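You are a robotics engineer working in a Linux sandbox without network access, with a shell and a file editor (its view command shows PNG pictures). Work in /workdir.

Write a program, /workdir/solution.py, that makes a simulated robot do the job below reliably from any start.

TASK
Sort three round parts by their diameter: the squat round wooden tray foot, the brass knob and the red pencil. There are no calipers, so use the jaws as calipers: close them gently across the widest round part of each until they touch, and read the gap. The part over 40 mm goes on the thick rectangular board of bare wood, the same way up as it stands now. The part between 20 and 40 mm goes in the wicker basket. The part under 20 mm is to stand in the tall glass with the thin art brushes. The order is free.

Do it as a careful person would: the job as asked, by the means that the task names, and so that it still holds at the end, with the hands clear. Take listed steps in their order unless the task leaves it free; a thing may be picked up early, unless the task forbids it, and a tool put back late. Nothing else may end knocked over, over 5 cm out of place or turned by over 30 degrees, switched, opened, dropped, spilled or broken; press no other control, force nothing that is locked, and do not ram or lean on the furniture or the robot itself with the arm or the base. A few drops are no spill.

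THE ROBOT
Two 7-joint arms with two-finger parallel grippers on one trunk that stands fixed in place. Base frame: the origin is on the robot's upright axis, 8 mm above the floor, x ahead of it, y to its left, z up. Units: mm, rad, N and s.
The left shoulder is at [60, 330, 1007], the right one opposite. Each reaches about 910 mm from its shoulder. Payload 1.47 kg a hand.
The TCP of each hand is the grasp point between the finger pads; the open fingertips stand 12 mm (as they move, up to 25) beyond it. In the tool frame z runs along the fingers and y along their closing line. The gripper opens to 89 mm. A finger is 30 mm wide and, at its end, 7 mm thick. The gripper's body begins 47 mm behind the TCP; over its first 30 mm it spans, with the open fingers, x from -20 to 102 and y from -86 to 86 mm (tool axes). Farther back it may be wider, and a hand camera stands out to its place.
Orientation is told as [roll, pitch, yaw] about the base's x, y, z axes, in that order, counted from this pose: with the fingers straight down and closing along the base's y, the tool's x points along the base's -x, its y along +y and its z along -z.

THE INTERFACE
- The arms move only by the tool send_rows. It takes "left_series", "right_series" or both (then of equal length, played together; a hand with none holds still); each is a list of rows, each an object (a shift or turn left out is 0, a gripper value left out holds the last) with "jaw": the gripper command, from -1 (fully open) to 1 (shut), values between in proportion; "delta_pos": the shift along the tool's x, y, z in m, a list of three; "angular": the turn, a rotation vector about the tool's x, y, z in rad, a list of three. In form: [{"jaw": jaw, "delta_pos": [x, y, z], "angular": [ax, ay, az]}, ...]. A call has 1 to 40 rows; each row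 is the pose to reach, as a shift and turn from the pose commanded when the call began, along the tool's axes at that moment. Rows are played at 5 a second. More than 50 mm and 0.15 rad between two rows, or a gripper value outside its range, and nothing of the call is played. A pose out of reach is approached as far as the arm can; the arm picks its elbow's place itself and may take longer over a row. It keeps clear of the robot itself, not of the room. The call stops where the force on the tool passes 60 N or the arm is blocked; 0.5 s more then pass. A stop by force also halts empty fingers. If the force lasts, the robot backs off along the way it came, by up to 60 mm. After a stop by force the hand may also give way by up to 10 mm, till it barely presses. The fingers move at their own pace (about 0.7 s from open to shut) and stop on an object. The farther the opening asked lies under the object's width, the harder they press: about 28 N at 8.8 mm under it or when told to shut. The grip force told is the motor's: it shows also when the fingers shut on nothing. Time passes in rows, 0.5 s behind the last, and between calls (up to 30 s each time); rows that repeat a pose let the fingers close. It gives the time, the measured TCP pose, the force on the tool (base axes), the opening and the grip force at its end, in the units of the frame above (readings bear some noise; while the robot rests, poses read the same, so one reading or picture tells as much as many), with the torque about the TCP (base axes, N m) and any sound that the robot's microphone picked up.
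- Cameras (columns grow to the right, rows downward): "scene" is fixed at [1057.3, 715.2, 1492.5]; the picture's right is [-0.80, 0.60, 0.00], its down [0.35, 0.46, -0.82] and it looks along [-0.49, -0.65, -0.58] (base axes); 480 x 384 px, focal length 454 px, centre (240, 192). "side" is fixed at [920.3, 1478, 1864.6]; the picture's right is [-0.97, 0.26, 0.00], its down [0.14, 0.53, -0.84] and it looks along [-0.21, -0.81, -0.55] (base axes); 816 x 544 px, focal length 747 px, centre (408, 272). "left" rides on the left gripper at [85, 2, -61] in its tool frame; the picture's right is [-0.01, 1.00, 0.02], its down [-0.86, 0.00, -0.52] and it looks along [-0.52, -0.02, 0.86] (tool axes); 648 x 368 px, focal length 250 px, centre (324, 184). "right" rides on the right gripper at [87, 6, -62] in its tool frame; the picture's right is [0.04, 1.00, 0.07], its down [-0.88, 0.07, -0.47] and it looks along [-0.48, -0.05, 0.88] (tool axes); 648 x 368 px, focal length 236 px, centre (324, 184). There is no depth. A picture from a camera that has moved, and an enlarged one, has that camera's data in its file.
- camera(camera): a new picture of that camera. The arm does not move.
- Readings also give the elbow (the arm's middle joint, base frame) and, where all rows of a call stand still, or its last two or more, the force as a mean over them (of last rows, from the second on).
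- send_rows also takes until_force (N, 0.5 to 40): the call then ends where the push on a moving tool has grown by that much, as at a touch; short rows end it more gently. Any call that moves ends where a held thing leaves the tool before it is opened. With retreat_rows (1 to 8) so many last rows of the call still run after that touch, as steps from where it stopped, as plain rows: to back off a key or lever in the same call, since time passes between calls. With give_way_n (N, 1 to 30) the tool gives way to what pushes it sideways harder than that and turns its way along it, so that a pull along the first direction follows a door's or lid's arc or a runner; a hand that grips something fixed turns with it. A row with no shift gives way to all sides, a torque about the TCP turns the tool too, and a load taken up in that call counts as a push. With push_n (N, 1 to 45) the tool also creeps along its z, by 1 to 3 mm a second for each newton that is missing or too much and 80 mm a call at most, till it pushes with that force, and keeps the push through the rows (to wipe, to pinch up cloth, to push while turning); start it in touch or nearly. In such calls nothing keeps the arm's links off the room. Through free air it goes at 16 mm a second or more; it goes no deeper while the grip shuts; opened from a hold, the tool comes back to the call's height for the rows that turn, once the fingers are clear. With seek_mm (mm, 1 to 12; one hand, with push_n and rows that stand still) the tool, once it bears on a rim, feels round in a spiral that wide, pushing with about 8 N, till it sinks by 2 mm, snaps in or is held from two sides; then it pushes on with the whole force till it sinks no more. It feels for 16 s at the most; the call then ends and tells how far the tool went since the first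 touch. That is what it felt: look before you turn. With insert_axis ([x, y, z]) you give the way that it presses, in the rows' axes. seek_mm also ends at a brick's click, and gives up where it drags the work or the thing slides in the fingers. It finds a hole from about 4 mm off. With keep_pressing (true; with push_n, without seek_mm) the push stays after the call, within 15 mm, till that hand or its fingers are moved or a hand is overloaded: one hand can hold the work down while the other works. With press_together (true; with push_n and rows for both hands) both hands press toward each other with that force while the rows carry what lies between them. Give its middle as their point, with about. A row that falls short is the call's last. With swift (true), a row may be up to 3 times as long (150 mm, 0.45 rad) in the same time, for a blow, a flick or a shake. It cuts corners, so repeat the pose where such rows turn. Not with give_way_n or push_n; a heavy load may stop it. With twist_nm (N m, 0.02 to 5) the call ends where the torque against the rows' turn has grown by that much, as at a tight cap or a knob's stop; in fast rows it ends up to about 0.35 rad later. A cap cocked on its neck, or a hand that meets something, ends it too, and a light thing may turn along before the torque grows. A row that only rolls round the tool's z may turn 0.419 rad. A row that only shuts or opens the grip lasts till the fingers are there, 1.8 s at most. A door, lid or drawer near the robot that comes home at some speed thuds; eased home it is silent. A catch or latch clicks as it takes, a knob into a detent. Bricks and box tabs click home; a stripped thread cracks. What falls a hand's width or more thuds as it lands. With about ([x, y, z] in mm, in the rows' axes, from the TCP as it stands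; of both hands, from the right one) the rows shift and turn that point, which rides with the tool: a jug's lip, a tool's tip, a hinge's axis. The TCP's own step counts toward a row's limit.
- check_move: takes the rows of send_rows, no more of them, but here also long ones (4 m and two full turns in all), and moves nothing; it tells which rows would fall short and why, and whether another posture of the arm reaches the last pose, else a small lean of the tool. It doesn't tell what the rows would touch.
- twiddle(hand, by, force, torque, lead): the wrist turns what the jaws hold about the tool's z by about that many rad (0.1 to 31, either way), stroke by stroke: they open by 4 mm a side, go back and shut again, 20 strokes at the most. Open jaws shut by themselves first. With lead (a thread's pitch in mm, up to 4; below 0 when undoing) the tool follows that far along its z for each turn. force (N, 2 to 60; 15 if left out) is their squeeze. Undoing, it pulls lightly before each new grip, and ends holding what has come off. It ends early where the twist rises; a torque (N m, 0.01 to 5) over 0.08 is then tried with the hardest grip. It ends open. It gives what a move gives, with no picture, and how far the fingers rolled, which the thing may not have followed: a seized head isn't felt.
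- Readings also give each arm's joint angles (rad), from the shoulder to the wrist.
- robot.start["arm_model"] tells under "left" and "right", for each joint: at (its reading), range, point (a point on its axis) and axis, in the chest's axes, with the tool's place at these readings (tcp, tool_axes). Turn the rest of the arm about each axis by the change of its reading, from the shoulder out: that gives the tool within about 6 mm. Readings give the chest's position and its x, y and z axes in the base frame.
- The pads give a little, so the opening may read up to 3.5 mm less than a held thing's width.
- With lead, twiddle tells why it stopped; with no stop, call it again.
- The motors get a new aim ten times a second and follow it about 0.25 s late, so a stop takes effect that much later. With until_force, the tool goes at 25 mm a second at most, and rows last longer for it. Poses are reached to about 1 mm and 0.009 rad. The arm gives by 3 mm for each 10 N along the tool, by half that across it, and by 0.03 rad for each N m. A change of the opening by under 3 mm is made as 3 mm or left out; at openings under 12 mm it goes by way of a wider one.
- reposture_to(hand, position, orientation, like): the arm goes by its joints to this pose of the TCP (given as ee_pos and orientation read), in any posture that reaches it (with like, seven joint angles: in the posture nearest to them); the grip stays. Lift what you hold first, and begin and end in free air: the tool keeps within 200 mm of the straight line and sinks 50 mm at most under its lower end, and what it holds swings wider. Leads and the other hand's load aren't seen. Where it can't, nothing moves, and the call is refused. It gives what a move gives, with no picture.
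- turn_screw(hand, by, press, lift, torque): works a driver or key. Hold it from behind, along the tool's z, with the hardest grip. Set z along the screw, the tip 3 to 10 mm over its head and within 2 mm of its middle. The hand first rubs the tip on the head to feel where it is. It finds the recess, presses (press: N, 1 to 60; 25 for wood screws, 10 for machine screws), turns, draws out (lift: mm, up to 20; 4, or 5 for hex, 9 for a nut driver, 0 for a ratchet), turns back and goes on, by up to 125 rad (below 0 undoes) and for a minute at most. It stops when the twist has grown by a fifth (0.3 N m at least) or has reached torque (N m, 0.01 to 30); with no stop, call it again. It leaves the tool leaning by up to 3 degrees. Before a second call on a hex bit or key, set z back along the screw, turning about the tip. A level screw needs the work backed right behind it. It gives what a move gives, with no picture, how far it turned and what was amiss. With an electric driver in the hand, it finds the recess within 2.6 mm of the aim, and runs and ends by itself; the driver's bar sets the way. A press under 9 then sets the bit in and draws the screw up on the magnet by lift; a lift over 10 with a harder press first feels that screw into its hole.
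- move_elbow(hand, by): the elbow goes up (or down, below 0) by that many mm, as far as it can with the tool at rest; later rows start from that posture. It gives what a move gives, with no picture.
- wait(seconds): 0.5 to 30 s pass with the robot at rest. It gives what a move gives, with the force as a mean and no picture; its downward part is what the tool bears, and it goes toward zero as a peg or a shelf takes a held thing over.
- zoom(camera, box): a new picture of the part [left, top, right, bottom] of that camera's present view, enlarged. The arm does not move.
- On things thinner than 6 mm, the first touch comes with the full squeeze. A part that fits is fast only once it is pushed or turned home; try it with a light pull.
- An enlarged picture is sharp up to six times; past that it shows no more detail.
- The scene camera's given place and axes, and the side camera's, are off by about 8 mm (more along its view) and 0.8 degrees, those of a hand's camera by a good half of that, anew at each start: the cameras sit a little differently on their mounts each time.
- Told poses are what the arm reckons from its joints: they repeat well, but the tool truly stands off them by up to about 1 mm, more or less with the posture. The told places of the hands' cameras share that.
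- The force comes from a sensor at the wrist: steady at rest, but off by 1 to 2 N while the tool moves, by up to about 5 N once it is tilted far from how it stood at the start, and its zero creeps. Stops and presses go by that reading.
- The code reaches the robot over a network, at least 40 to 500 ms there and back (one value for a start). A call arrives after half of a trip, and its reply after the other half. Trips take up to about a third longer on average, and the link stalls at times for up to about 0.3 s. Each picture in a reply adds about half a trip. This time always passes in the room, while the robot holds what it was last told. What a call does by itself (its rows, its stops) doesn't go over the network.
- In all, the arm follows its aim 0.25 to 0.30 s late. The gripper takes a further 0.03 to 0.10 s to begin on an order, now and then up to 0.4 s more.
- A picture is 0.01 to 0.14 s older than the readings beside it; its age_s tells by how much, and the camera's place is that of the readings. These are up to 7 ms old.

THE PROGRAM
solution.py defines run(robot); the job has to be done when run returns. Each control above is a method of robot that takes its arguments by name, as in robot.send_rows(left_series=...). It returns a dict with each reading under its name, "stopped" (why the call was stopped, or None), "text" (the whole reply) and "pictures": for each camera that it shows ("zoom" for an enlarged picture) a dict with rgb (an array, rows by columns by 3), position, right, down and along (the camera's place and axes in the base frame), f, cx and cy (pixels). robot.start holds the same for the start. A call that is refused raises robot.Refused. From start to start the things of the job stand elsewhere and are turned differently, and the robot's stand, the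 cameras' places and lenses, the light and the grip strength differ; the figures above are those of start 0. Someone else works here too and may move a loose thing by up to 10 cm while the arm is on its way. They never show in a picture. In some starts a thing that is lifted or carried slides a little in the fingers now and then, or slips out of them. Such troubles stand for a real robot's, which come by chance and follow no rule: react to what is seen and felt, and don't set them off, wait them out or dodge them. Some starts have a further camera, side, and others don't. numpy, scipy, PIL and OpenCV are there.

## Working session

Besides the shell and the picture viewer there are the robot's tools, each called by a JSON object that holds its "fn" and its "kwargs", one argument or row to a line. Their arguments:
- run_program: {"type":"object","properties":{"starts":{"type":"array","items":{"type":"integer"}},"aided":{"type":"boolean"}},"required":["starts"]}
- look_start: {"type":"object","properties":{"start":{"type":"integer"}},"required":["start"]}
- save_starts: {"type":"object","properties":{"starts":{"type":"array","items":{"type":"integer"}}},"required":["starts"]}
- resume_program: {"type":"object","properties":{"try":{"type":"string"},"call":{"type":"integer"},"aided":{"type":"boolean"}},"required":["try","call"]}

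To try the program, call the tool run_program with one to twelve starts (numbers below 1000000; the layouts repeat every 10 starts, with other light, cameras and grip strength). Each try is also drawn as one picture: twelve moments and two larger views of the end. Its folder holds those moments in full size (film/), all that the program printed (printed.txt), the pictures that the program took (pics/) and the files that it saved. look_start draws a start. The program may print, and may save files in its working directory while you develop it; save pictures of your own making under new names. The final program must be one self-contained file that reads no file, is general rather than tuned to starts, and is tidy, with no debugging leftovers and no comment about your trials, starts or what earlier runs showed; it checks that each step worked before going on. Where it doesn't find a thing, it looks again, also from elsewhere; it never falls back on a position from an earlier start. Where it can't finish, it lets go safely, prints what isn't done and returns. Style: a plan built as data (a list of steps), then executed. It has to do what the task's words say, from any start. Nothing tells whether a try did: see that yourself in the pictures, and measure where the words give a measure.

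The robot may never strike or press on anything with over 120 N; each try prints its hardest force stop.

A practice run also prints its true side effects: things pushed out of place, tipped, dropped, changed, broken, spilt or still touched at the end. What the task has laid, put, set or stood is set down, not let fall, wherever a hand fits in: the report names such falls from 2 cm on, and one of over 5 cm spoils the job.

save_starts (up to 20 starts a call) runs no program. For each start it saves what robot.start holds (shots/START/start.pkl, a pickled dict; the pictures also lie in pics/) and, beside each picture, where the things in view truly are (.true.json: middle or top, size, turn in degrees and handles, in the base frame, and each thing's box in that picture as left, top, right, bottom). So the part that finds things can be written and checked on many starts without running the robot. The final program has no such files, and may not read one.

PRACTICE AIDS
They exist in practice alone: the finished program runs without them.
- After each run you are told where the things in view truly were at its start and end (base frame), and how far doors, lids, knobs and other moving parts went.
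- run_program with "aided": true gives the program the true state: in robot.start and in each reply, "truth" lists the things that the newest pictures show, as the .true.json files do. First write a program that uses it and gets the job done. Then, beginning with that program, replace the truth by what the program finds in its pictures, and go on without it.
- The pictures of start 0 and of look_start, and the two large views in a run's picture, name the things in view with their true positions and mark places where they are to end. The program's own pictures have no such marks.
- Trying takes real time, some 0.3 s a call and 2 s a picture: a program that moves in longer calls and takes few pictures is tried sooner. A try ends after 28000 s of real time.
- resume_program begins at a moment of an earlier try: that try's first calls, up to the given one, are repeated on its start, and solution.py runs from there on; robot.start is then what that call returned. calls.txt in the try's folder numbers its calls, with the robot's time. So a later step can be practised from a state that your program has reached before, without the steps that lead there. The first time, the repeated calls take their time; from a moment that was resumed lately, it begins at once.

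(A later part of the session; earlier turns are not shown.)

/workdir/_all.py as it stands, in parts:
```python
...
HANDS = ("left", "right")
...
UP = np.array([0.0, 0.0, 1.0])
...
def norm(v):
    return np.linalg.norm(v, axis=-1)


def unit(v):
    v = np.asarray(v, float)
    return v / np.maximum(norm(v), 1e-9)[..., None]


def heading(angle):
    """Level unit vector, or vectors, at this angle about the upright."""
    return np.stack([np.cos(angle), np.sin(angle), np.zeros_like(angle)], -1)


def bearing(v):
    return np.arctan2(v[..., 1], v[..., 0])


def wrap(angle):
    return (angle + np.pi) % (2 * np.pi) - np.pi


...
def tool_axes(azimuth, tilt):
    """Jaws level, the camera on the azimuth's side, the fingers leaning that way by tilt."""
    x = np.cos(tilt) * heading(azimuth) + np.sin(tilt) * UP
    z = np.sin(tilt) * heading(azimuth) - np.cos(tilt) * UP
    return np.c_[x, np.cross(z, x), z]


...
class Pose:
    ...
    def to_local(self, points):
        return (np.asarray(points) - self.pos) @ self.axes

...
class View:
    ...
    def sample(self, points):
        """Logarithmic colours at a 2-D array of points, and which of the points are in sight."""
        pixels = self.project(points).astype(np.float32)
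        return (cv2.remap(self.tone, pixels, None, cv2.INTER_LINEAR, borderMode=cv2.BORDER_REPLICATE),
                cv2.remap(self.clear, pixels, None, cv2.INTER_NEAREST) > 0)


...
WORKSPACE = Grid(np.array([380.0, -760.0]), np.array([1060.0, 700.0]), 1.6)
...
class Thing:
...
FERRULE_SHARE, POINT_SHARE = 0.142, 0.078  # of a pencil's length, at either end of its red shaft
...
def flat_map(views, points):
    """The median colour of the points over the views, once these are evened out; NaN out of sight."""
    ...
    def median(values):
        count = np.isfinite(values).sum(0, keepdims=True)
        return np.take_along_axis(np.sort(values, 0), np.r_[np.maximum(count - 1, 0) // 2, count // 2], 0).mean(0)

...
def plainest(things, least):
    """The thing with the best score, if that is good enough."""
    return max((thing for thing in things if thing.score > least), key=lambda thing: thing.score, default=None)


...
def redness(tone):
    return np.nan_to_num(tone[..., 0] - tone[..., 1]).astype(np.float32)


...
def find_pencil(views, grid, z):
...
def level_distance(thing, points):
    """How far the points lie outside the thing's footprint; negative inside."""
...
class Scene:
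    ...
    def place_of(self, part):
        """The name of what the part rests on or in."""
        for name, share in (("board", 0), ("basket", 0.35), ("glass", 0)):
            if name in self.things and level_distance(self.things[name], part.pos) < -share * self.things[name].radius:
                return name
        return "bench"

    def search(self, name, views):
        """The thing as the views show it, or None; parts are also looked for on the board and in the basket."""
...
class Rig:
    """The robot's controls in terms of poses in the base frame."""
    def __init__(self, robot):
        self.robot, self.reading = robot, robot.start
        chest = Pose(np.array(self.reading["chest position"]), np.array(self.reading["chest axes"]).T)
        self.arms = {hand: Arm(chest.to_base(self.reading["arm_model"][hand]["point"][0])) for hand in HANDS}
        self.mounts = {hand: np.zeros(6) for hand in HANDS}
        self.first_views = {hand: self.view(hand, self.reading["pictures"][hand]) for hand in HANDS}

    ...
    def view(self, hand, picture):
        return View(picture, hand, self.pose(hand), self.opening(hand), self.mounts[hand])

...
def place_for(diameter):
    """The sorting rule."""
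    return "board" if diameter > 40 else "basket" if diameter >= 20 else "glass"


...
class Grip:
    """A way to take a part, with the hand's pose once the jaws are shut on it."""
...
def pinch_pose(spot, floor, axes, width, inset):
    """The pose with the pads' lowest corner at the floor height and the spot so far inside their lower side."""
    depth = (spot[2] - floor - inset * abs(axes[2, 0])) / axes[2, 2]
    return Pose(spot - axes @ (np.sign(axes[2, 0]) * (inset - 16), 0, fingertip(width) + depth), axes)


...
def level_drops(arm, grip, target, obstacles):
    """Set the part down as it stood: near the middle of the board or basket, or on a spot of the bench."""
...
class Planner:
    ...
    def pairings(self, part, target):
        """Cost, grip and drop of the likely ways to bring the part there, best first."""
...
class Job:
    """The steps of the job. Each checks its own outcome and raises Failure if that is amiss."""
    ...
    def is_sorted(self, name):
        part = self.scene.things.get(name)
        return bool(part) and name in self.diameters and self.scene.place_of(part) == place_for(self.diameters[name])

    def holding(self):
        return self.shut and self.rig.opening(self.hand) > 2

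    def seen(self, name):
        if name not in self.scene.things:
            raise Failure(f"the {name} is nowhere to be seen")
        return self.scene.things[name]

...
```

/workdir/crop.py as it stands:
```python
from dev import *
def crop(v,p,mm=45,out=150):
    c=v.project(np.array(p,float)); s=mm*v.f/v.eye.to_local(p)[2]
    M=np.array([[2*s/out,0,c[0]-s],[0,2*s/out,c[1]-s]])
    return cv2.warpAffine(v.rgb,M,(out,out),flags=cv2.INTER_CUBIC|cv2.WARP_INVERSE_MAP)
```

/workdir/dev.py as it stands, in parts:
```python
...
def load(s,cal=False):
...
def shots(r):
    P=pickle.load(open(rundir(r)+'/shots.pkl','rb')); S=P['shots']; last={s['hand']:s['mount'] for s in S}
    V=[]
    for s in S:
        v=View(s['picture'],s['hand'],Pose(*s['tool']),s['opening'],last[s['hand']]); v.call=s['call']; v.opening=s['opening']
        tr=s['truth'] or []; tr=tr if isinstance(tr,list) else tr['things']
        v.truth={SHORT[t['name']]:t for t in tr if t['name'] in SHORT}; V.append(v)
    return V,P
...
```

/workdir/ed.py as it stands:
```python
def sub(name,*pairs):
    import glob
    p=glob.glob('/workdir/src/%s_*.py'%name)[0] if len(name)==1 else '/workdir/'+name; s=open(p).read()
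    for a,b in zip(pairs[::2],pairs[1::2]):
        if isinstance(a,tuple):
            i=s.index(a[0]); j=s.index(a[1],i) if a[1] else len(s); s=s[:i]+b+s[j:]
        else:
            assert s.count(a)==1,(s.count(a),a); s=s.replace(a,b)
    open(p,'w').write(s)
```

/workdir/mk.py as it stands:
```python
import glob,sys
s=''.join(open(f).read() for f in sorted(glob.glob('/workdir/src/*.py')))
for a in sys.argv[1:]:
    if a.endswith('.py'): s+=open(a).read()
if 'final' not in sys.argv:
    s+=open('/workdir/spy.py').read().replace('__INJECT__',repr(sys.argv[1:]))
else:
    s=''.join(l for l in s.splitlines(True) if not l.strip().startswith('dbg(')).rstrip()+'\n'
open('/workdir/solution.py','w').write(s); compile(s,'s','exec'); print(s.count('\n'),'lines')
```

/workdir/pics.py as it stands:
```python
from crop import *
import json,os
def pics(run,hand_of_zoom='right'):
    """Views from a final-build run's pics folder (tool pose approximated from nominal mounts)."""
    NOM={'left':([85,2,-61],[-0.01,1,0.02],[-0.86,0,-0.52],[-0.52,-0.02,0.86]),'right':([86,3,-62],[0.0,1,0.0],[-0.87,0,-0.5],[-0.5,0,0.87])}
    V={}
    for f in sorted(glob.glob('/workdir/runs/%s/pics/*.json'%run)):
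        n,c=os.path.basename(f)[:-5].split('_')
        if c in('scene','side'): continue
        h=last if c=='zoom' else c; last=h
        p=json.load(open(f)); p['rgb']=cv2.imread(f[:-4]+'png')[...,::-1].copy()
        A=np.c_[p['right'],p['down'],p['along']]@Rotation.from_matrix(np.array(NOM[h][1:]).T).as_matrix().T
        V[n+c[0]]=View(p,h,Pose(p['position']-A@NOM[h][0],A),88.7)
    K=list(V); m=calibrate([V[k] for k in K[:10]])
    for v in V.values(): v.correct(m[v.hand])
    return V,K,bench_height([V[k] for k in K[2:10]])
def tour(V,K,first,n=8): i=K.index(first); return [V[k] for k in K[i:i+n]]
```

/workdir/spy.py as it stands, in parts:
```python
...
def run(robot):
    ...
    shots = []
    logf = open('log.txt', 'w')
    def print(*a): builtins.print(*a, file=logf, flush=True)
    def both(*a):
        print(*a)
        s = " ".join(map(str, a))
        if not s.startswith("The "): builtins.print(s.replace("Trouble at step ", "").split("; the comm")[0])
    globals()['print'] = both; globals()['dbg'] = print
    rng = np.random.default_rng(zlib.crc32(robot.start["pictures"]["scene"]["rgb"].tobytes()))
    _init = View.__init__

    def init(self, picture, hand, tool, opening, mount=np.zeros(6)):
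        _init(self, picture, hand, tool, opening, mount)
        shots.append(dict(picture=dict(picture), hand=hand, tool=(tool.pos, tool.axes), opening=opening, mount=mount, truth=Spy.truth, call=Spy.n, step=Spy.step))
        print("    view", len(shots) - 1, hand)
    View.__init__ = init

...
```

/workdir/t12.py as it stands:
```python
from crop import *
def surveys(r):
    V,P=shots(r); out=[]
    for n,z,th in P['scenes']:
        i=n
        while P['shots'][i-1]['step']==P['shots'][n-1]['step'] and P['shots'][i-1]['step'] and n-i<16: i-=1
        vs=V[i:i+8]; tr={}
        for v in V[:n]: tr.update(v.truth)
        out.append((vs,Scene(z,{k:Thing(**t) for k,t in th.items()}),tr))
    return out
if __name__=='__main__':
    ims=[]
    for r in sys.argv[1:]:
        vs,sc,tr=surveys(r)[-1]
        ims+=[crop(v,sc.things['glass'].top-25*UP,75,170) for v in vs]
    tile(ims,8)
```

View /workdir/v/a.png

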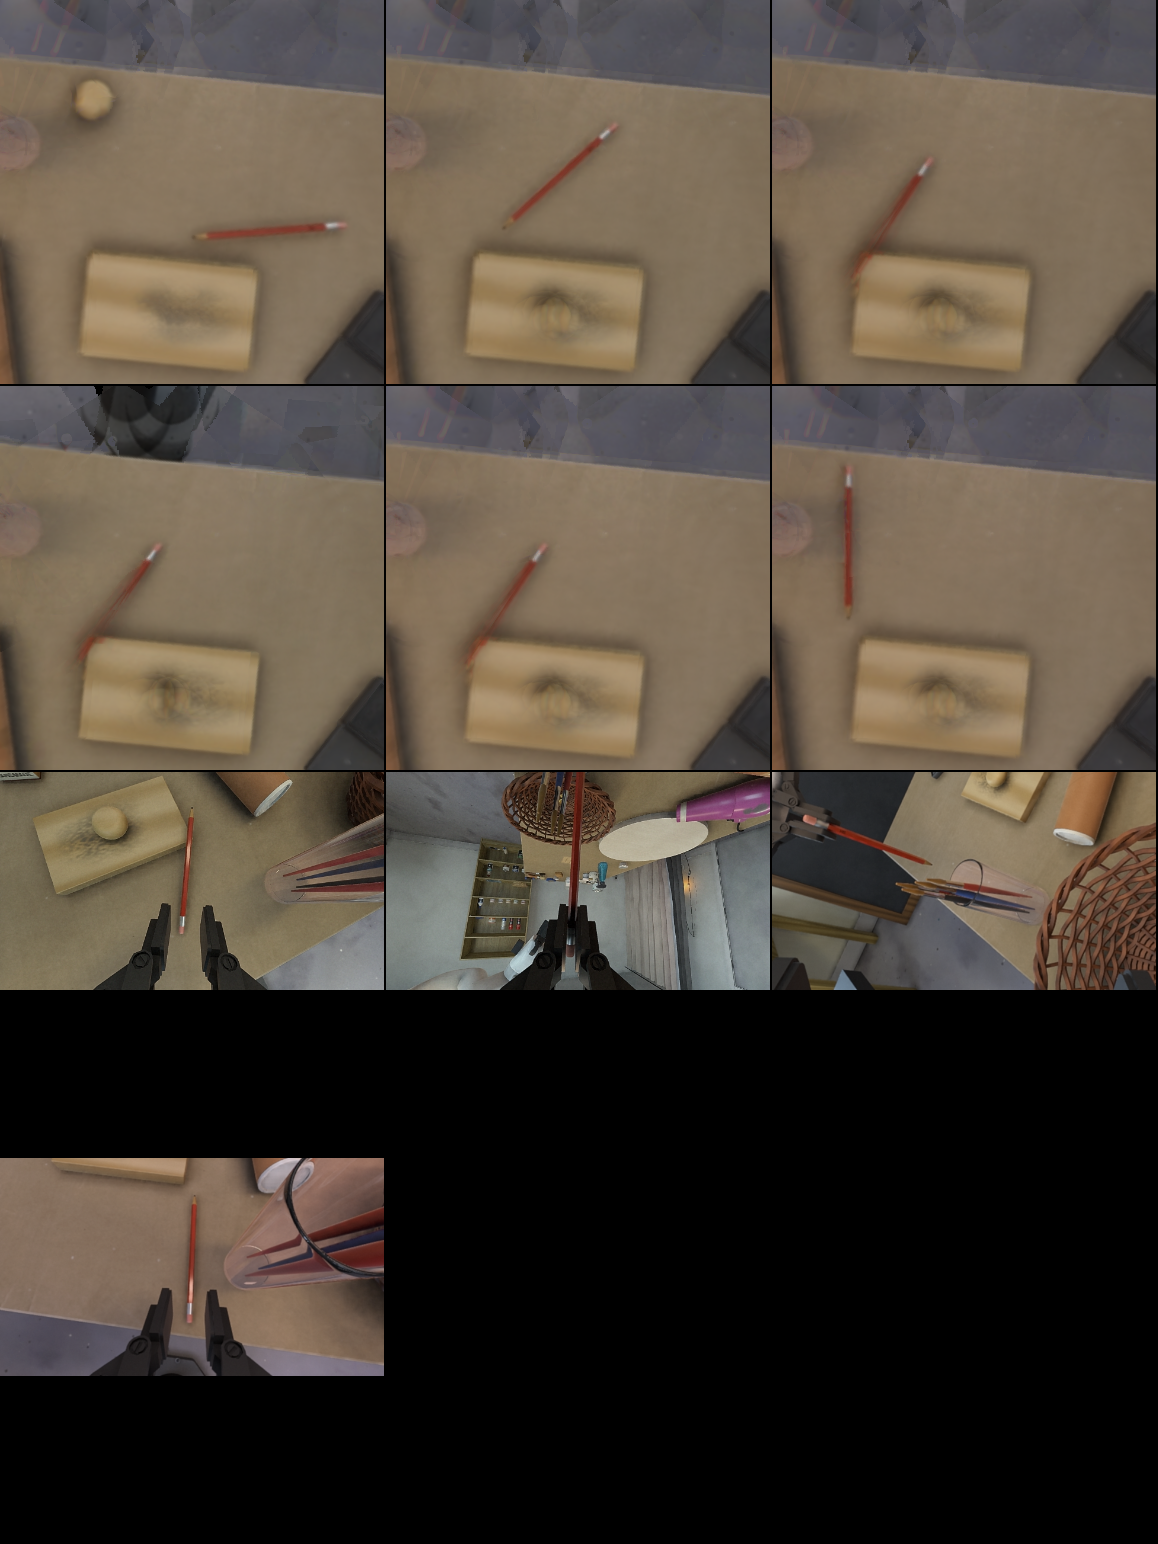

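```bash
cd /workdir && grep -h "again pencil" runs/01[136]_*/log.txt | awk '{printf "%s [%s] %s/%s; ", $4, $0 ~ /\[/ ? substr($0,index($0,"[")+1,9):"", $(NF-1),$NF}'; echo; python - <<'EOF'
from ed import sub
sub('d','''    yaw: float = 0.0
    score: float = 0.0

    @property
    def axis(self):
        return heading(self.yaw)
''','''    yaw: float = 0.0
    pitch: float = 0.0
    score: float = 0.0

    @property
    def axis(self):
        return np.cos(self.pitch) * heading(self.yaw) + np.sin(self.pitch) * UP
''',
('def trace_pencil(','def find_pencil('),'''def slant_pencil(rough, views):
    """A pencil may lie propped on something: raise and slant its line until that is red in all the views."""
    side, shares, across = heading(rough.yaw + np.pi / 2), np.linspace(-1, 1, 30)[:, None], np.linspace(-3, 3, 15)
    ridge = (1 - across ** 2) * np.exp(-across ** 2 / 2)

    def line(x):
        return rough.pos + x[0] * side + x[1] * UP + shares * (55 * rough.axis + x[2] * side + x[3] * UP)

    def paleness(x):
        strips = (view.sample(line(x)[:, None] + 4 * across[:, None] * side) for view in views)
        return -sum(np.tanh(redness(tone) @ (ridge - ridge.mean())) @ seen.all(1) for tone, seen in strips)

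    starts = (np.array([0, 4 + 1.6 * abs(rise), 0, rise]) + 3 * np.eye(5, 4, -1) for rise in (0, -10, 10, -22, 22))
    fits = (optimize.minimize(paleness, start[0], method="Nelder-Mead",
                              options={"initial_simplex": start, "xatol": 0.2, "fatol": 0.1}) for start in starts)
    near, far = line(min(fits, key=lambda fit: fit.fun).x)[[0, -1]]
    x, y, z = (near + far) / 2
    if z < rough.pos[2] + rough.radius + 6:
        return rough
    return replace(rough, pos=np.array([x, y, rough.pos[2]]), height=z + rough.radius - rough.pos[2],
                   yaw=bearing(far - near), pitch=np.arcsin(unit(far - near)[2]))


def trace_pencil(rough, views):
    """Follow the red shaft to its ends; the pencil's axis runs from the ferrule to the point."""
    along, across = np.arange(-150.0, 150), np.arange(-10, 10.1, 0.5)
    centre, axis = rough.top - rough.radius * UP, rough.axis
    for _ in range(3):
        side = unit(np.cross(UP, axis))
        tone = flat_map(views, centre + along[:, None, None] * axis + across[:, None] * side)
        red = redness(tone)
        red = np.maximum(red - np.maximum(red[:, :4].mean(1), red[:, -4:].mean(1))[:, None], 0)
        profile = ndimage.uniform_filter1d(red, 7).max(1)
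        gain = np.r_[0, np.cumsum(profile - 0.45 * np.median(profile[110:190]))]
        last = np.argmax(gain - np.minimum.accumulate(gain))
        first = np.argmin(gain[:last + 1])
        if not 108 < last - first < 170:
            return replace(rough, score=0)
        weights = red[first:last] ** 2 + 1e-9
        slope, offset = np.polyfit(along[first:last], weights @ across / weights.sum(1), 1, w=profile[first:last])
        middle = along[first:last].mean()
        centre, axis = centre + middle * axis + (offset + slope * middle) * side, unit(axis + slope * side)
    warmth = np.pad(np.nan_to_num(tone[:, 18:23, 0] - tone[:, 18:23, 2], nan=0.25).mean(1), 10, "edge")
    if warmth[first + 2:first + 7].mean() > warmth[last + 13:last + 18].mean() and not rough.length:
        axis = -axis
    length = (last - first) / (1 - FERRULE_SHARE - POINT_SHARE)
    x, y, z = centre - axis * length * (FERRULE_SHARE - POINT_SHARE) / 2
    return replace(rough, pos=np.array([x, y, rough.pos[2]]), height=z + rough.radius - rough.pos[2], length=length,
                   yaw=bearing(axis), pitch=np.arcsin(axis[2]), score=np.percentile(profile[first:last], 25))


''',
'''    return plainest((trace_pencil(rough, views) for rough in roughs if rough.score > 0.08), 0.15)
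''','''    return plainest((trace_pencil(slant_pencil(rough, views), views) for rough in roughs if rough.score > 0.08), 0.15)
''')
EOF
cat > t23.py <<'EOF'
from pics import *
V,K,z=pics('015_start2161'); print(z)
for k in ('167l','259l','292l','304l','321l','380l','423l'):
    vs=tour(V,K,k); t0=time.time(); p=find_pencil(vs,WORKSPACE,z)
    print(k,p and (p.pos,'h %.1f L %.0f yaw %.1f pitch %.1f s %.2f'%(p.height,p.length,np.degrees(p.yaw),np.degrees(p.pitch),p.score)),'%.1fs'%(time.time()-t0))
    if k in('380l','423l'):
        q=trace_pencil(p,[V['398l' if k=='380l' else '441r']]); print('   again',q.pos-p.pos,q.length,q.score,q.yaw-p.yaw)
EOF
python t23.py
```

```text
0.63 [-0.3 -2.6] 183/186; 0.51 [-1.4  1. ] 173/176; 0.53 [-1.4  1.9] 176/176; 0.50 [-0.8  1.6] 174/176; 0.31 [2.  0.3 0] 171/181; 0.25 [1.5 0.4 0] 173/181; 0.25 [1.8 0.1 0] 173/181; 0.71 [-0.2 -2.4] 163/168; 0.72 [-0.8 -2.5] 163/168; 0.56 [-1.2  6.3] 183/168; 0.63 [-0.9  1.7] 185/186; 0.65 [ 0.6 -3.2] 173/177; 0.35 [2.  0.4 0] 173/176; 0.62 [-2.3  1.2] 171/173; 0.56 [0.2 0.8 0] 179/183; 0.66 [-0.9 -2.6] 177/178; 0.63 [-1.4  0.4] 178/178; 0.45 [3.2 1.4 0] 186/191; 0.48 [0.1 2.2 0] 183/186; 0.83 [-0.6 -1.9] 167/168; 0.64 [ 1.2 -0.5] 179/183; 0.56 [-0.4  0.8] 185/186; 0.60 [ 0.8 -2.6] 171/178; 0.49 [ 0.1 -0.9] 176/178; 0.66 [1.1 0.9 0] 173/178; 0.66 [-1.4  0.2] 173/176; 0.74 [-0.5 -0.7] 182/185; 0.65 [-0.5 -0.5] 181/183; 0.65 [-0.3 -3.2] 176/178; 0.68 [-0.1 -0.2] 176/178; 0.44 [-1.3  3.4] 186/186; 0.67 [0.1 1.9 0] 183/186; 0.58 [-0.4 -1.1] 182/186; 0.64 [-1.   0.8] 173/173; 0.57 [ 0.  -0.2] 173/174; 
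797.0
167l (array([707.03, 145.03, 797.  ]), 'h 8.0 L 183 yaw -85.6 pitch -0.0 s 0.45') 2.6s
259l (array([640.69,  28.51, 797.  ]), 'h 8.0 L 183 yaw -47.5 pitch -0.0 s 0.51') 2.6s
292l (array([693.88, -40.36, 797.  ]), 'h 19.2 L 183 yaw -34.6 pitch 7.4 s 0.53') 2.6s
304l (array([693.11, -39.87, 797.  ]), 'h 19.7 L 183 yaw -34.6 pitch 7.8 s 0.57') 2.9s
321l (array([694.23, -40.72, 797.  ]), 'h 19.4 L 183 yaw -34.5 pitch 7.4 s 0.53') 2.7s
380l (array([693.93, -40.5 , 797.  ]), 'h 19.1 L 182 yaw -34.6 pitch 7.5 s 0.53') 3.0s
   again [0.43 0.67 0.  ] 188.46153846153845 0.4508775 -0.001114816681413111
423l (array([617.53, -89.19, 797.  ]), 'h 8.0 L 183 yaw -0.2 pitch 0.0 s 0.49') 3.0s
   again [14.2   0.46  0.  ] 150.0 0.61052966 -0.005531843807653043
```

```bash
cd /workdir && python - <<'EOF'
from ed import sub
sub('d','''        fresh.yaw = thing.yaw + wrap(2 * (fresh.yaw - thing.yaw)) / 2
''','''        hidden, lengthwise = abs(fresh.length - thing.length) / 2, heading(thing.yaw)  # glare may hide an end
        fresh.pos = fresh.pos - np.clip((fresh.pos - thing.pos) @ lengthwise, -hidden, hidden) * lengthwise
''',
'''    """What is known of a thing; pos is the middle of its underside."""''',
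'''    """What is known of a thing; pos lies under its middle, on what it rests on."""''')
sub('g','''    tilt: float
''','''    tilt: float  # of the fingers when the part is level
''',
'''the far and the near end of a level line through the part''','''the far and the near end of a line through the part''',
'''        return self.part.height / 2
''','''        return min(self.part.radius, self.part.height / 2)
''',
('def pencil_grips(','def level_drops('),'''def pencil_grips(hand, part):
    """At an end, the hand leaning along the pencil, to hang it into the glass; in the middle, only to shift it."""
    centre = part.top - part.radius * UP
    for sense, margin in ((1, 0.1 * part.length), (-1, POINT_SHARE * part.length + 8)):
        half = sense * part.length / 2 * part.axis
        end = centre - half + margin * unit(half)
        for spot, degrees in [(end, d) for d in (25, 35, 43, 50)] + [(centre, d) for d in (-15, 0, 15, 40)]:
            lean, raised = np.radians(degrees), spot[2] - part.pos[2]
            if raised < 22:
                pose = pinch_pose(spot, part.pos[2], tool_axes(bearing(half), lean), 8, 0.625 * raised)
                yield Grip(hand, part, pose, lean - sense * part.pitch, 26.0, 0,
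                           pose.to_local([centre + half, centre - half]), 0.15 * (sense < 0) + 2 * (lean - 0.7) ** 2)


''',
'''            onward = self.pairings(replace(part, pos=spot.pos, yaw=spot.yaw), target)
''','''            laid = replace(part, pos=spot.pos, yaw=spot.yaw, pitch=0, height=min(part.height, 2 * part.radius))
            onward = self.pairings(laid, target)
''')
sub('h','ROUNDS = 8','ROUNDS = 12',
('    def is_sorted(','    def holding('),'''    def is_sorted(self, name):
        """Whether the part is where its reading calls for; on the board, it may not stand out over the edge."""
        part = self.scene.things.get(name)
        if not part or name not in self.diameters:
            return False
        place = self.scene.place_of(part)
        overhangs = place == "board" and level_distance(self.scene.things[place], part.pos) > -part.radius
        return place == place_for(self.diameters[name]) and not overhangs

''')
EOF
cat > t24.py <<'EOF'
from t12 import *
_s=slant_pencil
for r in sorted(d.split('/')[-1] for pat in sys.argv[1:] for d in glob.glob('runs/'+pat)):
    S=surveys(r); out=[]
    for vs,sc,tr in (S[0],S[-2],S[-1]):
        p=sc.search('pencil',vs); o=sc.things.get('pencil')
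        out.append('none' if not p else 'd%.1f h%.1f p%.1f%s'%(norm(p.pos-o.pos),p.height,np.degrees(p.pitch),'' if abs(wrap(p.yaw-o.yaw))<0.02 else ' FLIP'))
        if bool(p)!=bool(o and o.length): out[-1]+=' DIFFERS'
    print(r[-2:],*out,sep=' | ',flush=True)
EOF
export OMP_NUM_THREADS=1; (python t24.py '009_*' '011_start4[0-4]' > /tmp/a.txt 2>&1 &  python t24.py '013_*' '011_start4[5-9]' > /tmp/b.txt 2>&1; wait); cat /tmp/a.txt /tmp/b.txt; cat exp2.py
```

```text
30 | d0.0 h8.0 p0.0 | d0.0 h8.0 p0.0 | none
31 | d0.0 h8.0 p-0.0 | d0.0 h8.0 p0.0 | none
32 | d0.2 h8.0 p0.0 | d0.0 h8.0 p0.0 | none
33 | d1.1 h8.0 p0.0 | d0.0 h8.0 p0.0 | none
34 | d0.0 h8.0 p-0.0 | d0.0 h8.0 p0.0 | d0.0 h8.0 p0.0
35 | d0.5 h8.0 p0.0 | d0.0 h8.0 p0.0 | none
36 | d0.1 h8.0 p-0.0 | none | none
37 | d0.0 h8.0 p0.0 | d0.0 h8.0 p0.0 | none
38 | d0.0 h8.0 p-0.0 | none | none
39 | d0.1 h8.0 p0.0 | d0.0 h8.0 p0.0 | none
40 | d0.1 h8.0 p0.0 | d0.0 h8.0 p0.0 | none
41 | d0.0 h8.0 p-0.0 | d0.0 h8.0 p-0.0 | none
42 | d0.0 h8.0 p-0.0 | d0.0 h8.0 p0.0 | none
43 | d0.0 h8.0 p0.0 | d0.0 h8.0 p0.0 | none
44 | d0.3 h8.0 p-0.0 | none | none
45 | d0.0 h8.0 p0.0 | d0.0 h8.0 p0.0 | none
46 | d0.0 h8.0 p-0.0 | none | none
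47 | d0.2 h8.0 p0.0 | d0.0 h8.0 p0.0 | none
48 | d0.1 h8.0 p-0.0 | d0.0 h8.0 p-0.0 | none
49 | d0.0 h8.0 p0.0 | d0.0 h8.0 p0.0 | none
50 | d1.3 h8.0 p0.0 | none | none
51 | d0.0 h8.0 p-0.0 | d0.0 h8.0 p-0.0 | none
52 | d0.0 h8.0 p-0.0 | d0.0 h8.0 p-0.0 | none
53 | d0.0 h8.0 p0.0 | d0.0 h8.0 p0.0 | none
54 | d1.1 h8.0 p-0.0 | d0.0 h8.0 p0.0 | none
55 | d0.8 h8.0 p0.0 | d0.0 h8.0 p0.0 | none
56 | d0.0 h8.0 p-0.0 | d0.0 h8.0 p-0.0 | none
57 | d0.0 h8.0 p0.0 | d0.0 h8.0 p0.0 | none
58 | d0.5 h8.0 p-0.0 | none | none
59 | d0.0 h8.0 p0.0 | none | none

def run(robot):
    job = Job(robot)
    job.survey(None); n = "knob"
    allg = round_grips
    for where in ("bench", "basket"):
        globals()['round_grips'] = lambda h, p: (g for g in allg(h, p) if g.tilt < -0.3)
        if n not in job.scene.things:
            t = [t for t in robot.camera(camera="scene")["truth"] if "knob" in t["name"]][0]
            job.scene.things[n] = Thing(n, np.r_[t["centre"][:2], job.scene.z], 17, 24)
        p = job.scene.things[n]; job.diameters[n] = 34; job.doubts.add("the knob is not to be seen where it was")
        if where == "bench":
            g = job.planner.grips(p)[0]
            job.errand = Errand(g, None, None, 0); job.rig.set_jaws(g.hand, g.opening)
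            job.travel(job.planner.way_to(g.hand, g.pose.shifted(HOVER * UP)))
            job.straddle(n); job.lift(n); g.tilt = 1.0
            job.drop, way = job.planner.delivery(g, *sorted(job.scene.free_spots(p), key=lambda s: abs(s.pos[1]) - 3 * s.radius))
            job.travel(way); job.set_down(n)
        else:
            globals()['round_grips'] = allg
            job.approach(n); job.straddle(n); job.lift(n); job.carry(n); job.set_down(n)
        job.withdraw(n); job.survey(n); job.report(n)
        print("found" if n in job.scene.things else "missed", [(t["centre"], t["tilt"]) for t in robot.camera(camera="scene")["truth"] if "knob" in t["name"]])
```

```bash
cd /workdir && python - <<'EOF'
import pickle
st=pickle.load(open('/workdir/runs/016_start2161/shots.pkl','rb'))['start']
am={h:{'point':[list(map(float,st['arm_model'][h]['point'][0]))]} for h in ('left','right')}
open('/workdir/exp3.py','w').write('''

_rig_init = Rig.__init__
def _init(self, robot):
    if "arm_model" not in robot.start or "left" not in robot.start.get("pictures", {}) or "right" not in robot.start["pictures"]:
        robot.start = dict(robot.start, arm_model=%r, pictures={h: robot.camera(camera=h)["pictures"][h] for h in HANDS})
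    _rig_init(self, robot)
Rig.__init__ = _init
_job_init = Job.__init__
def _jinit(self, robot):
    _job_init(self, robot); self.diameters = {"foot": 45.5, "knob": 31}
Job.__init__ = _jinit
_execute = execute
def execute(job, plan):
    return _execute(job, [s for s in plan if s.part in (None, "pencil")])
'''%am)
s=open('/workdir/spy.py').read().replace('zlib.crc32(robot.start["pictures"]["scene"]["rgb"].tobytes())','')
open('/workdir/spy.py','w').write(s)
from ed import sub
sub('d','''    """Follow the red shaft to its ends; the pencil's axis runs from the ferrule to the point."""''',
'''    """Follow the red shaft to its ends. The axis of a newly found pencil is set to run from ferrule to point."""''')
EOF
python mk.py exp3.py
```

```text
1599 lines
```

{"fn": "resume_program", "kwargs": {
  "try": "015_start2161",
  "call": 249,
  "aided": true
}}

```text
start 2161: the program ran to its end; ended at 633 s after 63 calls; force stops 0; side effects: none; picture: runs/017_start2161/film.png
truly, at the start (base frame, mm): wooden tray foot middle [552.0, 27.0, 810.0], turned -101.0 degrees; sample board middle [799.0, 21.0, 806.0], turned -96.0 degrees; spare drawer knob middle [577.0, 86.0, 811.0], turned -139.0 degrees; wicker basket middle [611.0, -417.0, 846.0], turned -88.0 degrees; pencil middle [706.0, 141.0, 801.0], turned -85.0 degrees; tall glass middle [602.0, -166.0, 876.0], turned 145.0 degrees; art brush middle [580.0, -171.0, 930.0], turned -165.0 degrees; art brush middle [581.0, -159.0, 930.0], turned 163.0 degrees; art brush middle [591.0, -186.0, 930.0], turned -116.0 degrees; art brush middle [604.0, -186.0, 928.0], turned -121.0 degrees
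truly, at the end (base frame, mm): wooden tray foot middle [799.0, 20.0, 828.0], turned -106.0 degrees; sample board middle [799.0, 21.0, 806.0], turned -96.0 degrees; spare drawer knob middle [613.0, -416.0, 818.0], turned 175.0 degrees; wicker basket middle [611.0, -417.0, 846.0], turned -88.0 degrees; pencil middle [590.0, -156.0, 900.0], turned -8.0 degrees; tall glass middle [602.0, -166.0, 876.0], turned 145.0 degrees
All three parts are sorted.
```

```bash
cd /workdir && python mk.py foot knob pencil
```

```text
1584 lines
```

{"fn": "run_program", "kwargs": {
  "starts": [50,51,52,53,54,55,56,57,58,59],
  "aided": true
}}

```text
start 50: the program ran to its end; ended at 1050 s after 440 calls; force stops 0; side effects: none; picture: runs/018_start50/film.png
truly, at the start (base frame, mm): wooden tray foot middle [629.0, 223.0, 795.0], turned -133.0 degrees; sample board middle [802.0, 234.0, 791.0], turned -86.0 degrees; spare drawer knob middle [560.0, 122.0, 796.0], turned -33.0 degrees; wicker basket middle [708.0, -203.0, 830.0], turned -176.0 degrees; pencil middle [547.0, 388.0, 786.0], turned 94.0 degrees; tall glass middle [669.0, 144.0, 853.0], turned -107.0 degrees; art brush middle [669.0, 124.0, 902.0], turned -89.0 degrees; art brush middle [680.0, 127.0, 902.0], turned -57.0 degrees; art brush middle [686.0, 152.0, 900.0], turned -13.0 degrees; art brush middle [690.0, 140.0, 902.0], turned -10.0 degrees
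truly, at the end (base frame, mm): wooden tray foot middle [801.0, 235.0, 813.0], turned -157.0 degrees; sample board middle [802.0, 234.0, 791.0], turned -86.0 degrees; spare drawer knob middle [711.0, -70.0, 796.0], turned -56.0 degrees; wicker basket middle [708.0, -203.0, 830.0], turned -176.0 degrees; pencil middle [660.0, 158.0, 877.0], turned 137.0 degrees; tall glass middle [669.0, 144.0, 853.0], turned -107.0 degrees
'carry': INJECTED slip: the held thing left the tool
'carry': INJECTED slip: the held thing left the tool
'lift': stopped in row 5 (left hand): the held thing left the tool
'approach': no hand has a clear way to bring the knob to the basket
'carry': INJECTED slip: the held thing left the tool
'approach': no hand has a clear way to bring the knob to the basket
'approach': no hand has a clear way to bring the knob to the basket
'approach': no hand has a clear way to bring the knob to the basket
'approach': no hand has a clear way to bring the knob to the basket
'approach': no hand has a clear way to bring the knob to the basket
'approach': no hand has a clear way to bring the knob to the basket
'approach': no hand has a clear way to bring the knob to the basket
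'approach': no hand has a clear way to bring the knob to the basket
'approach': no hand has a clear way to bring the knob to the basket
'approach': no hand has a clear way to bring the knob to the basket
Not done: sorting the knob.

start 51: the program ran to its end; ended at 652 s after 339 calls; force stops 0; side effects: bun foot tipped; picture: runs/018_start51/film.png
truly, at the start (base frame, mm): wooden tray foot middle [552.0, 27.0, 810.0], turned -101.0 degrees; sample board middle [799.0, 21.0, 806.0], turned -96.0 degrees; spare drawer knob middle [577.0, 86.0, 811.0], turned -139.0 degrees; wicker basket middle [611.0, -417.0, 846.0], turned -88.0 degrees; pencil middle [706.0, 141.0, 801.0], turned -85.0 degrees; tall glass middle [602.0, -166.0, 876.0], turned 145.0 degrees; art brush middle [580.0, -171.0, 930.0], turned -165.0 degrees; art brush middle [581.0, -159.0, 930.0], turned 163.0 degrees; art brush middle [591.0, -186.0, 930.0], turned -116.0 degrees; art brush middle [604.0, -186.0, 928.0], turned -121.0 degrees
truly, at the end (base frame, mm): wooden tray foot middle [796.0, 21.0, 828.0], turned 96.0 degrees; sample board middle [799.0, 21.0, 806.0], turned -96.0 degrees; spare drawer knob middle [585.0, -369.0, 818.0], turned -115.0 degrees; wicker basket middle [611.0, -417.0, 846.0], turned -88.0 degrees; pencil middle [604.0, -147.0, 901.0], turned -60.0 degrees; tall glass middle [602.0, -166.0, 876.0], turned 145.0 degrees
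'carry': INJECTED slip: the held thing left the tool
'carry': INJECTED slip: the held thing left the tool
'carry': INJECTED slip: the held thing left the tool
'carry': stopped in row 15 (right hand): the held thing left the tool
'carry': there is no clear way to set the pencil down
All three parts are sorted.

start 52: the program ran to its end; ended at 582 s after 257 calls; force stops 0; side effects: none; picture: runs/018_start52/film.png
truly, at the start (base frame, mm): wooden tray foot middle [516.0, -83.0, 804.0], turned -105.0 degrees; sample board middle [762.0, 69.0, 800.0], turned -94.0 degrees; spare drawer knob middle [523.0, 74.0, 805.0], turned -40.0 degrees; wicker basket middle [580.0, -378.0, 838.0], turned -82.0 degrees; pencil middle [725.0, 226.0, 795.0], turned -1.0 degrees; tall glass middle [642.0, 107.0, 871.0], turned -68.0 degrees; art brush middle [651.0, 126.0, 924.0], turned 26.0 degrees; art brush middle [656.0, 90.0, 926.0], turned -50.0 degrees; art brush middle [662.0, 119.0, 926.0], turned 30.0 degrees; art brush middle [664.0, 100.0, 926.0], turned -18.0 degrees
truly, at the end (base frame, mm): wooden tray foot middle [761.0, 70.0, 822.0], turned -79.0 degrees; sample board middle [762.0, 69.0, 800.0], turned -94.0 degrees; spare drawer knob middle [581.0, -378.0, 812.0], turned -57.0 degrees; wicker basket middle [580.0, -378.0, 838.0], turned -82.0 degrees; pencil middle [620.0, 112.0, 898.0], turned -34.0 degrees; tall glass middle [642.0, 107.0, 871.0], turned -68.0 degrees
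'carry': INJECTED slip: the held thing left the tool
'carry': INJECTED slip: the held thing left the tool
'carry': INJECTED slip: the held thing left the tool
All three parts are sorted.

start 53: the program ran to its end; ended at 1030 s after 444 calls; force stops 0; side effects: bun foot tipped; pencil was dropped, not set down; picture: runs/018_start53/film.png
truly, at the start (base frame, mm): wooden tray foot middle [558.0, 94.0, 797.0], turned 29.0 degrees; sample board middle [780.0, 102.0, 793.0], turned -89.0 degrees; spare drawer knob middle [642.0, 29.0, 798.0], turned -165.0 degrees; wicker basket middle [677.0, -346.0, 827.0], turned 87.0 degrees; pencil middle [539.0, 326.0, 788.0], turned 109.0 degrees; tall glass middle [659.0, 145.0, 860.0], turned -43.0 degrees; art brush middle [659.0, 165.0, 910.0], turned 51.0 degrees; art brush middle [672.0, 163.0, 912.0], turned 55.0 degrees
truly, at the end (base frame, mm): wooden tray foot middle [764.0, 91.0, 815.0], turned 162.0 degrees; sample board middle [780.0, 102.0, 793.0], turned -89.0 degrees; spare drawer knob middle [678.0, -352.0, 805.0], turned -135.0 degrees; wicker basket middle [677.0, -352.0, 827.0], turned 87.0 degrees; pencil middle [695.0, 162.0, 801.0], turned 148.0 degrees; tall glass middle [659.0, 145.0, 860.0], turned -43.0 degrees
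'carry': INJECTED slip: the held thing left the tool
'carry': INJECTED slip: the held thing left the tool
'carry': INJECTED slip: the held thing left the tool
'straddle': stopped in row 4 (right hand): the force on the tool changed by as much as was asked
'approach': no hand has a clear way to bring the pencil to the glass
'approach': no hand has a clear way to bring the pencil to the glass
'approach': no hand has a clear way to bring the pencil to the glass
'approach': no hand has a clear way to bring the pencil to the glass
'approach': no hand has a clear way to bring the pencil to the glass
'approach': no hand has a clear way to bring the pencil to the glass
'approach': no hand has a clear way to bring the pencil to the glass
'approach': no hand has a clear way to bring the pencil to the glass
'approach': no hand has a clear way to bring the pencil to the glass
'approach': no hand has a clear way to bring the pencil to the glass
'approach': no hand has a clear way to bring the pencil to the glass
Not done: sorting the pencil.

start 54: the program ran to its end; ended at 666 s after 312 calls; force stops 0; side effects: none; picture: runs/018_start54/film.png
truly, at the start (base frame, mm): wooden tray foot middle [543.0, 33.0, 809.0], turned 151.0 degrees; sample board middle [768.0, 221.0, 805.0], turned -84.0 degrees; spare drawer knob middle [570.0, 199.0, 809.0], turned 160.0 degrees; wicker basket middle [695.0, -365.0, 842.0], turned -48.0 degrees; pencil middle [566.0, 325.0, 800.0], turned -14.0 degrees; tall glass middle [652.0, -47.0, 871.0], turned -180.0 degrees; art brush middle [632.0, -54.0, 923.0], turned -161.0 degrees; art brush middle [638.0, -64.0, 923.0], turned -130.0 degrees; art brush middle [655.0, -69.0, 923.0], turned -83.0 degrees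; art brush middle [666.0, -62.0, 921.0], turned -86.0 degrees
truly, at the end (base frame, mm): wooden tray foot middle [769.0, 220.0, 827.0], turned 163.0 degrees; sample board middle [768.0, 221.0, 805.0], turned -84.0 degrees; spare drawer knob middle [693.0, -366.0, 816.0], turned 100.0 degrees; wicker basket middle [695.0, -365.0, 842.0], turned -48.0 degrees; pencil middle [663.0, -33.0, 895.0], turned -135.0 degrees; tall glass middle [652.0, -47.0, 871.0], turned -180.0 degrees; ink pad middle [796.0, 454.0, 804.0], turned -126.0 degrees
'gauge': the jaws met nothing
'carry': INJECTED slip: the held thing left the tool
'carry': INJECTED slip: the held thing left the tool
'carry': INJECTED slip: the held thing left the tool
All three parts are sorted.

start 55: the program ran to its end; ended at 624 s after 291 calls; force stops 0; side effects: none; picture: runs/018_start55/film.png
truly, at the start (base frame, mm): wooden tray foot middle [526.0, 41.0, 802.0], turned 6.0 degrees; sample board middle [774.0, 79.0, 798.0], turned -91.0 degrees; spare drawer knob middle [531.0, 141.0, 802.0], turned -166.0 degrees; wicker basket middle [660.0, -320.0, 833.0], turned -91.0 degrees; pencil middle [606.0, 303.0, 793.0], turned 26.0 degrees; tall glass middle [555.0, -105.0, 864.0], turned 174.0 degrees; art brush middle [534.0, -109.0, 915.0], turned -168.0 degrees; art brush middle [539.0, -120.0, 915.0], turned -136.0 degrees; art brush middle [556.0, -127.0, 915.0], turned -88.0 degrees; art brush middle [567.0, -121.0, 913.0], turned -91.0 degrees
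truly, at the end (base frame, mm): wooden tray foot middle [773.0, 79.0, 821.0], turned 24.0 degrees; sample board middle [774.0, 79.0, 798.0], turned -91.0 degrees; spare drawer knob middle [660.0, -321.0, 809.0], turned -141.0 degrees; wicker basket middle [660.0, -320.0, 833.0], turned -91.0 degrees; pencil middle [562.0, -87.0, 889.0], turned -114.0 degrees; tall glass middle [555.0, -105.0, 864.0], turned 174.0 degrees
'carry': INJECTED slip: the held thing left the tool
'carry': INJECTED slip: the held thing left the tool
'carry': INJECTED slip: the held thing left the tool
'lift': the knob did not come up with the hand
All three parts are sorted.

start 56: the program ran to its end; ended at 537 s after 252 calls; force stops 0; side effects: none; picture: runs/018_start56/film.png
truly, at the start (base frame, mm): wooden tray foot middle [595.0, 184.0, 800.0], turned 168.0 degrees; sample board middle [828.0, 89.0, 796.0], turned -96.0 degrees; spare drawer knob middle [676.0, 88.0, 800.0], turned 67.0 degrees; wicker basket middle [642.0, -465.0, 836.0], turned 2.0 degrees; pencil middle [758.0, 355.0, 791.0], turned -168.0 degrees; tall glass middle [577.0, 56.0, 865.0], turned -96.0 degrees; art brush middle [581.0, 34.0, 918.0], turned -78.0 degrees; art brush middle [592.0, 39.0, 918.0], turned -46.0 degrees; art brush middle [600.0, 56.0, 918.0], turned 2.0 degrees; art brush middle [593.0, 68.0, 916.0], turned -2.0 degrees
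truly, at the end (base frame, mm): wooden tray foot middle [828.0, 89.0, 818.0], turned 165.0 degrees; sample board middle [828.0, 89.0, 796.0], turned -96.0 degrees; spare drawer knob middle [643.0, -466.0, 808.0], turned 78.0 degrees; wicker basket middle [642.0, -465.0, 836.0], turned 2.0 degrees; pencil middle [559.0, 67.0, 891.0], turned 135.0 degrees; tall glass middle [577.0, 56.0, 865.0], turned -96.0 degrees
'carry': INJECTED slip: the held thing left the tool
'carry': INJECTED slip: the held thing left the tool
'carry': INJECTED slip: the held thing left the tool
All three parts are sorted.

start 57: the program ran to its end; ended at 1390 s after 641 calls; force stops 0; side effects: bun foot tipped; picture: runs/018_start57/film.png
truly, at the start (base frame, mm): wooden tray foot middle [615.0, 125.0, 793.0], turned -170.0 degrees; sample board middle [761.0, 177.0, 789.0], turned -89.0 degrees; spare drawer knob middle [524.0, 196.0, 795.0], turned -98.0 degrees; wicker basket middle [672.0, -302.0, 823.0], turned -174.0 degrees; pencil middle [659.0, 300.0, 784.0], turned 82.0 degrees; tall glass middle [651.0, -8.0, 857.0], turned 74.0 degrees; art brush middle [633.0, -17.0, 907.0], turned 168.0 degrees; art brush middle [629.0, -4.0, 909.0], turned 171.0 degrees; art brush middle [639.0, 11.0, 909.0], turned 124.0 degrees; art brush middle [651.0, 14.0, 909.0], turned 93.0 degrees
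truly, at the end (base frame, mm): wooden tray foot middle [712.0, 204.0, 819.0], turned -160.0 degrees; sample board middle [761.0, 180.0, 789.0], turned -89.0 degrees; spare drawer knob middle [665.0, -299.0, 801.0], turned -111.0 degrees; wicker basket middle [672.0, -302.0, 823.0], turned -174.0 degrees; pencil middle [657.0, 6.0, 880.0], turned -91.0 degrees; tall glass middle [649.0, -7.0, 857.0], turned 74.0 degrees
truly, parts that move: dryer speed switch slides from 0 (shut) to 14 (open) mm: 0 at the start, 0 to 0 on the way, 0 at the end
'carry': INJECTED slip: the held thing left the tool
'carry': INJECTED slip: the held thing left the tool
'carry': INJECTED slip: the held thing left the tool
'approach': the foot is nowhere to be seen
'approach': the foot is nowhere to be seen
'approach': the foot is nowhere to be seen
'approach': the foot is nowhere to be seen
'approach': the foot is nowhere to be seen
'approach': the foot is nowhere to be seen
'approach': the foot is nowhere to be seen
'approach': the foot is nowhere to be seen
'approach': the foot is nowhere to be seen
'approach': the foot is nowhere to be seen
'approach': the foot is nowhere to be seen
Not done: sorting the foot.

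start 58: the program ran to its end; ended at 558 s after 250 calls; force stops 0; side effects: none; picture: runs/018_start58/film.png
truly, at the start (base frame, mm): wooden tray foot middle [656.0, 49.0, 796.0], turned 103.0 degrees; sample board middle [795.0, 235.0, 792.0], turned 83.0 degrees; spare drawer knob middle [569.0, 182.0, 796.0], turned -57.0 degrees; wicker basket middle [727.0, -367.0, 827.0], turned 91.0 degrees; pencil middle [615.0, 253.0, 787.0], turned -11.0 degrees; tall glass middle [579.0, -40.0, 863.0], turned 70.0 degrees; art brush middle [567.0, -20.0, 918.0], turned 121.0 degrees; art brush middle [580.0, -17.0, 919.0], turned 89.0 degrees; art brush middle [556.0, -35.0, 918.0], turned 168.0 degrees; art brush middle [560.0, -48.0, 917.0], turned 164.0 degrees
truly, at the end (base frame, mm): wooden tray foot middle [793.0, 233.0, 814.0], turned 125.0 degrees; sample board middle [795.0, 235.0, 792.0], turned 83.0 degrees; spare drawer knob middle [727.0, -366.0, 803.0], turned -117.0 degrees; wicker basket middle [727.0, -367.0, 827.0], turned 91.0 degrees; pencil middle [595.0, -46.0, 889.0], turned 114.0 degrees; tall glass middle [579.0, -40.0, 863.0], turned 70.0 degrees
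truly, parts that move: dryer speed switch slides from 0 (shut) to 14 (open) mm: 0 at the start, 0 to 0 on the way, 0 at the end
'carry': INJECTED slip: the held thing left the tool
'carry': INJECTED slip: the held thing left the tool
'carry': INJECTED slip: the held thing left the tool
All three parts are sorted.

start 59: the program ran to its end; ended at 1213 s after 692 calls; force stops 0; side effects: bun foot tipped; picture: runs/018_start59/film.png
truly, at the start (base frame, mm): wooden tray foot middle [736.0, 50.0, 798.0], turned -84.0 degrees; sample board middle [838.0, 36.0, 794.0], turned -97.0 degrees; spare drawer knob middle [669.0, 143.0, 799.0], turned -151.0 degrees; wicker basket middle [634.0, -461.0, 830.0], turned -21.0 degrees; pencil middle [688.0, 265.0, 789.0], turned 0.0 degrees; tall glass middle [692.0, -97.0, 865.0], turned -161.0 degrees; art brush middle [674.0, -110.0, 920.0], turned -143.0 degrees
truly, at the end (base frame, mm): wooden tray foot middle [779.0, 20.0, 824.0], turned -58.0 degrees; sample board middle [838.0, 36.0, 794.0], turned -97.0 degrees; spare drawer knob middle [635.0, -459.0, 806.0], turned -180.0 degrees; wicker basket middle [634.0, -461.0, 830.0], turned -21.0 degrees; pencil middle [693.0, -101.0, 887.0], turned 93.0 degrees; tall glass middle [692.0, -97.0, 865.0], turned -161.0 degrees
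'carry': INJECTED slip: the held thing left the tool
'carry': INJECTED slip: the held thing left the tool
'carry': INJECTED slip: the held thing left the tool
'straddle': the foot is not to be seen where it was
'approach': the foot is nowhere to be seen
'approach': the foot is nowhere to be seen
'approach': no hand has a clear way to bring the pencil to the glass
'approach': the foot is nowhere to be seen
'approach': the foot is nowhere to be seen
'approach': the foot is nowhere to be seen
'approach': the foot is nowhere to be seen
'approach': the foot is nowhere to be seen
'approach': no hand has a clear way to bring the pencil to the glass
'approach': the foot is nowhere to be seen
'approach': the foot is nowhere to be seen
'approach': the foot is nowhere to be seen
'approach': no hand has a clear way to bring the pencil to the glass
Not done: sorting the foot.
```

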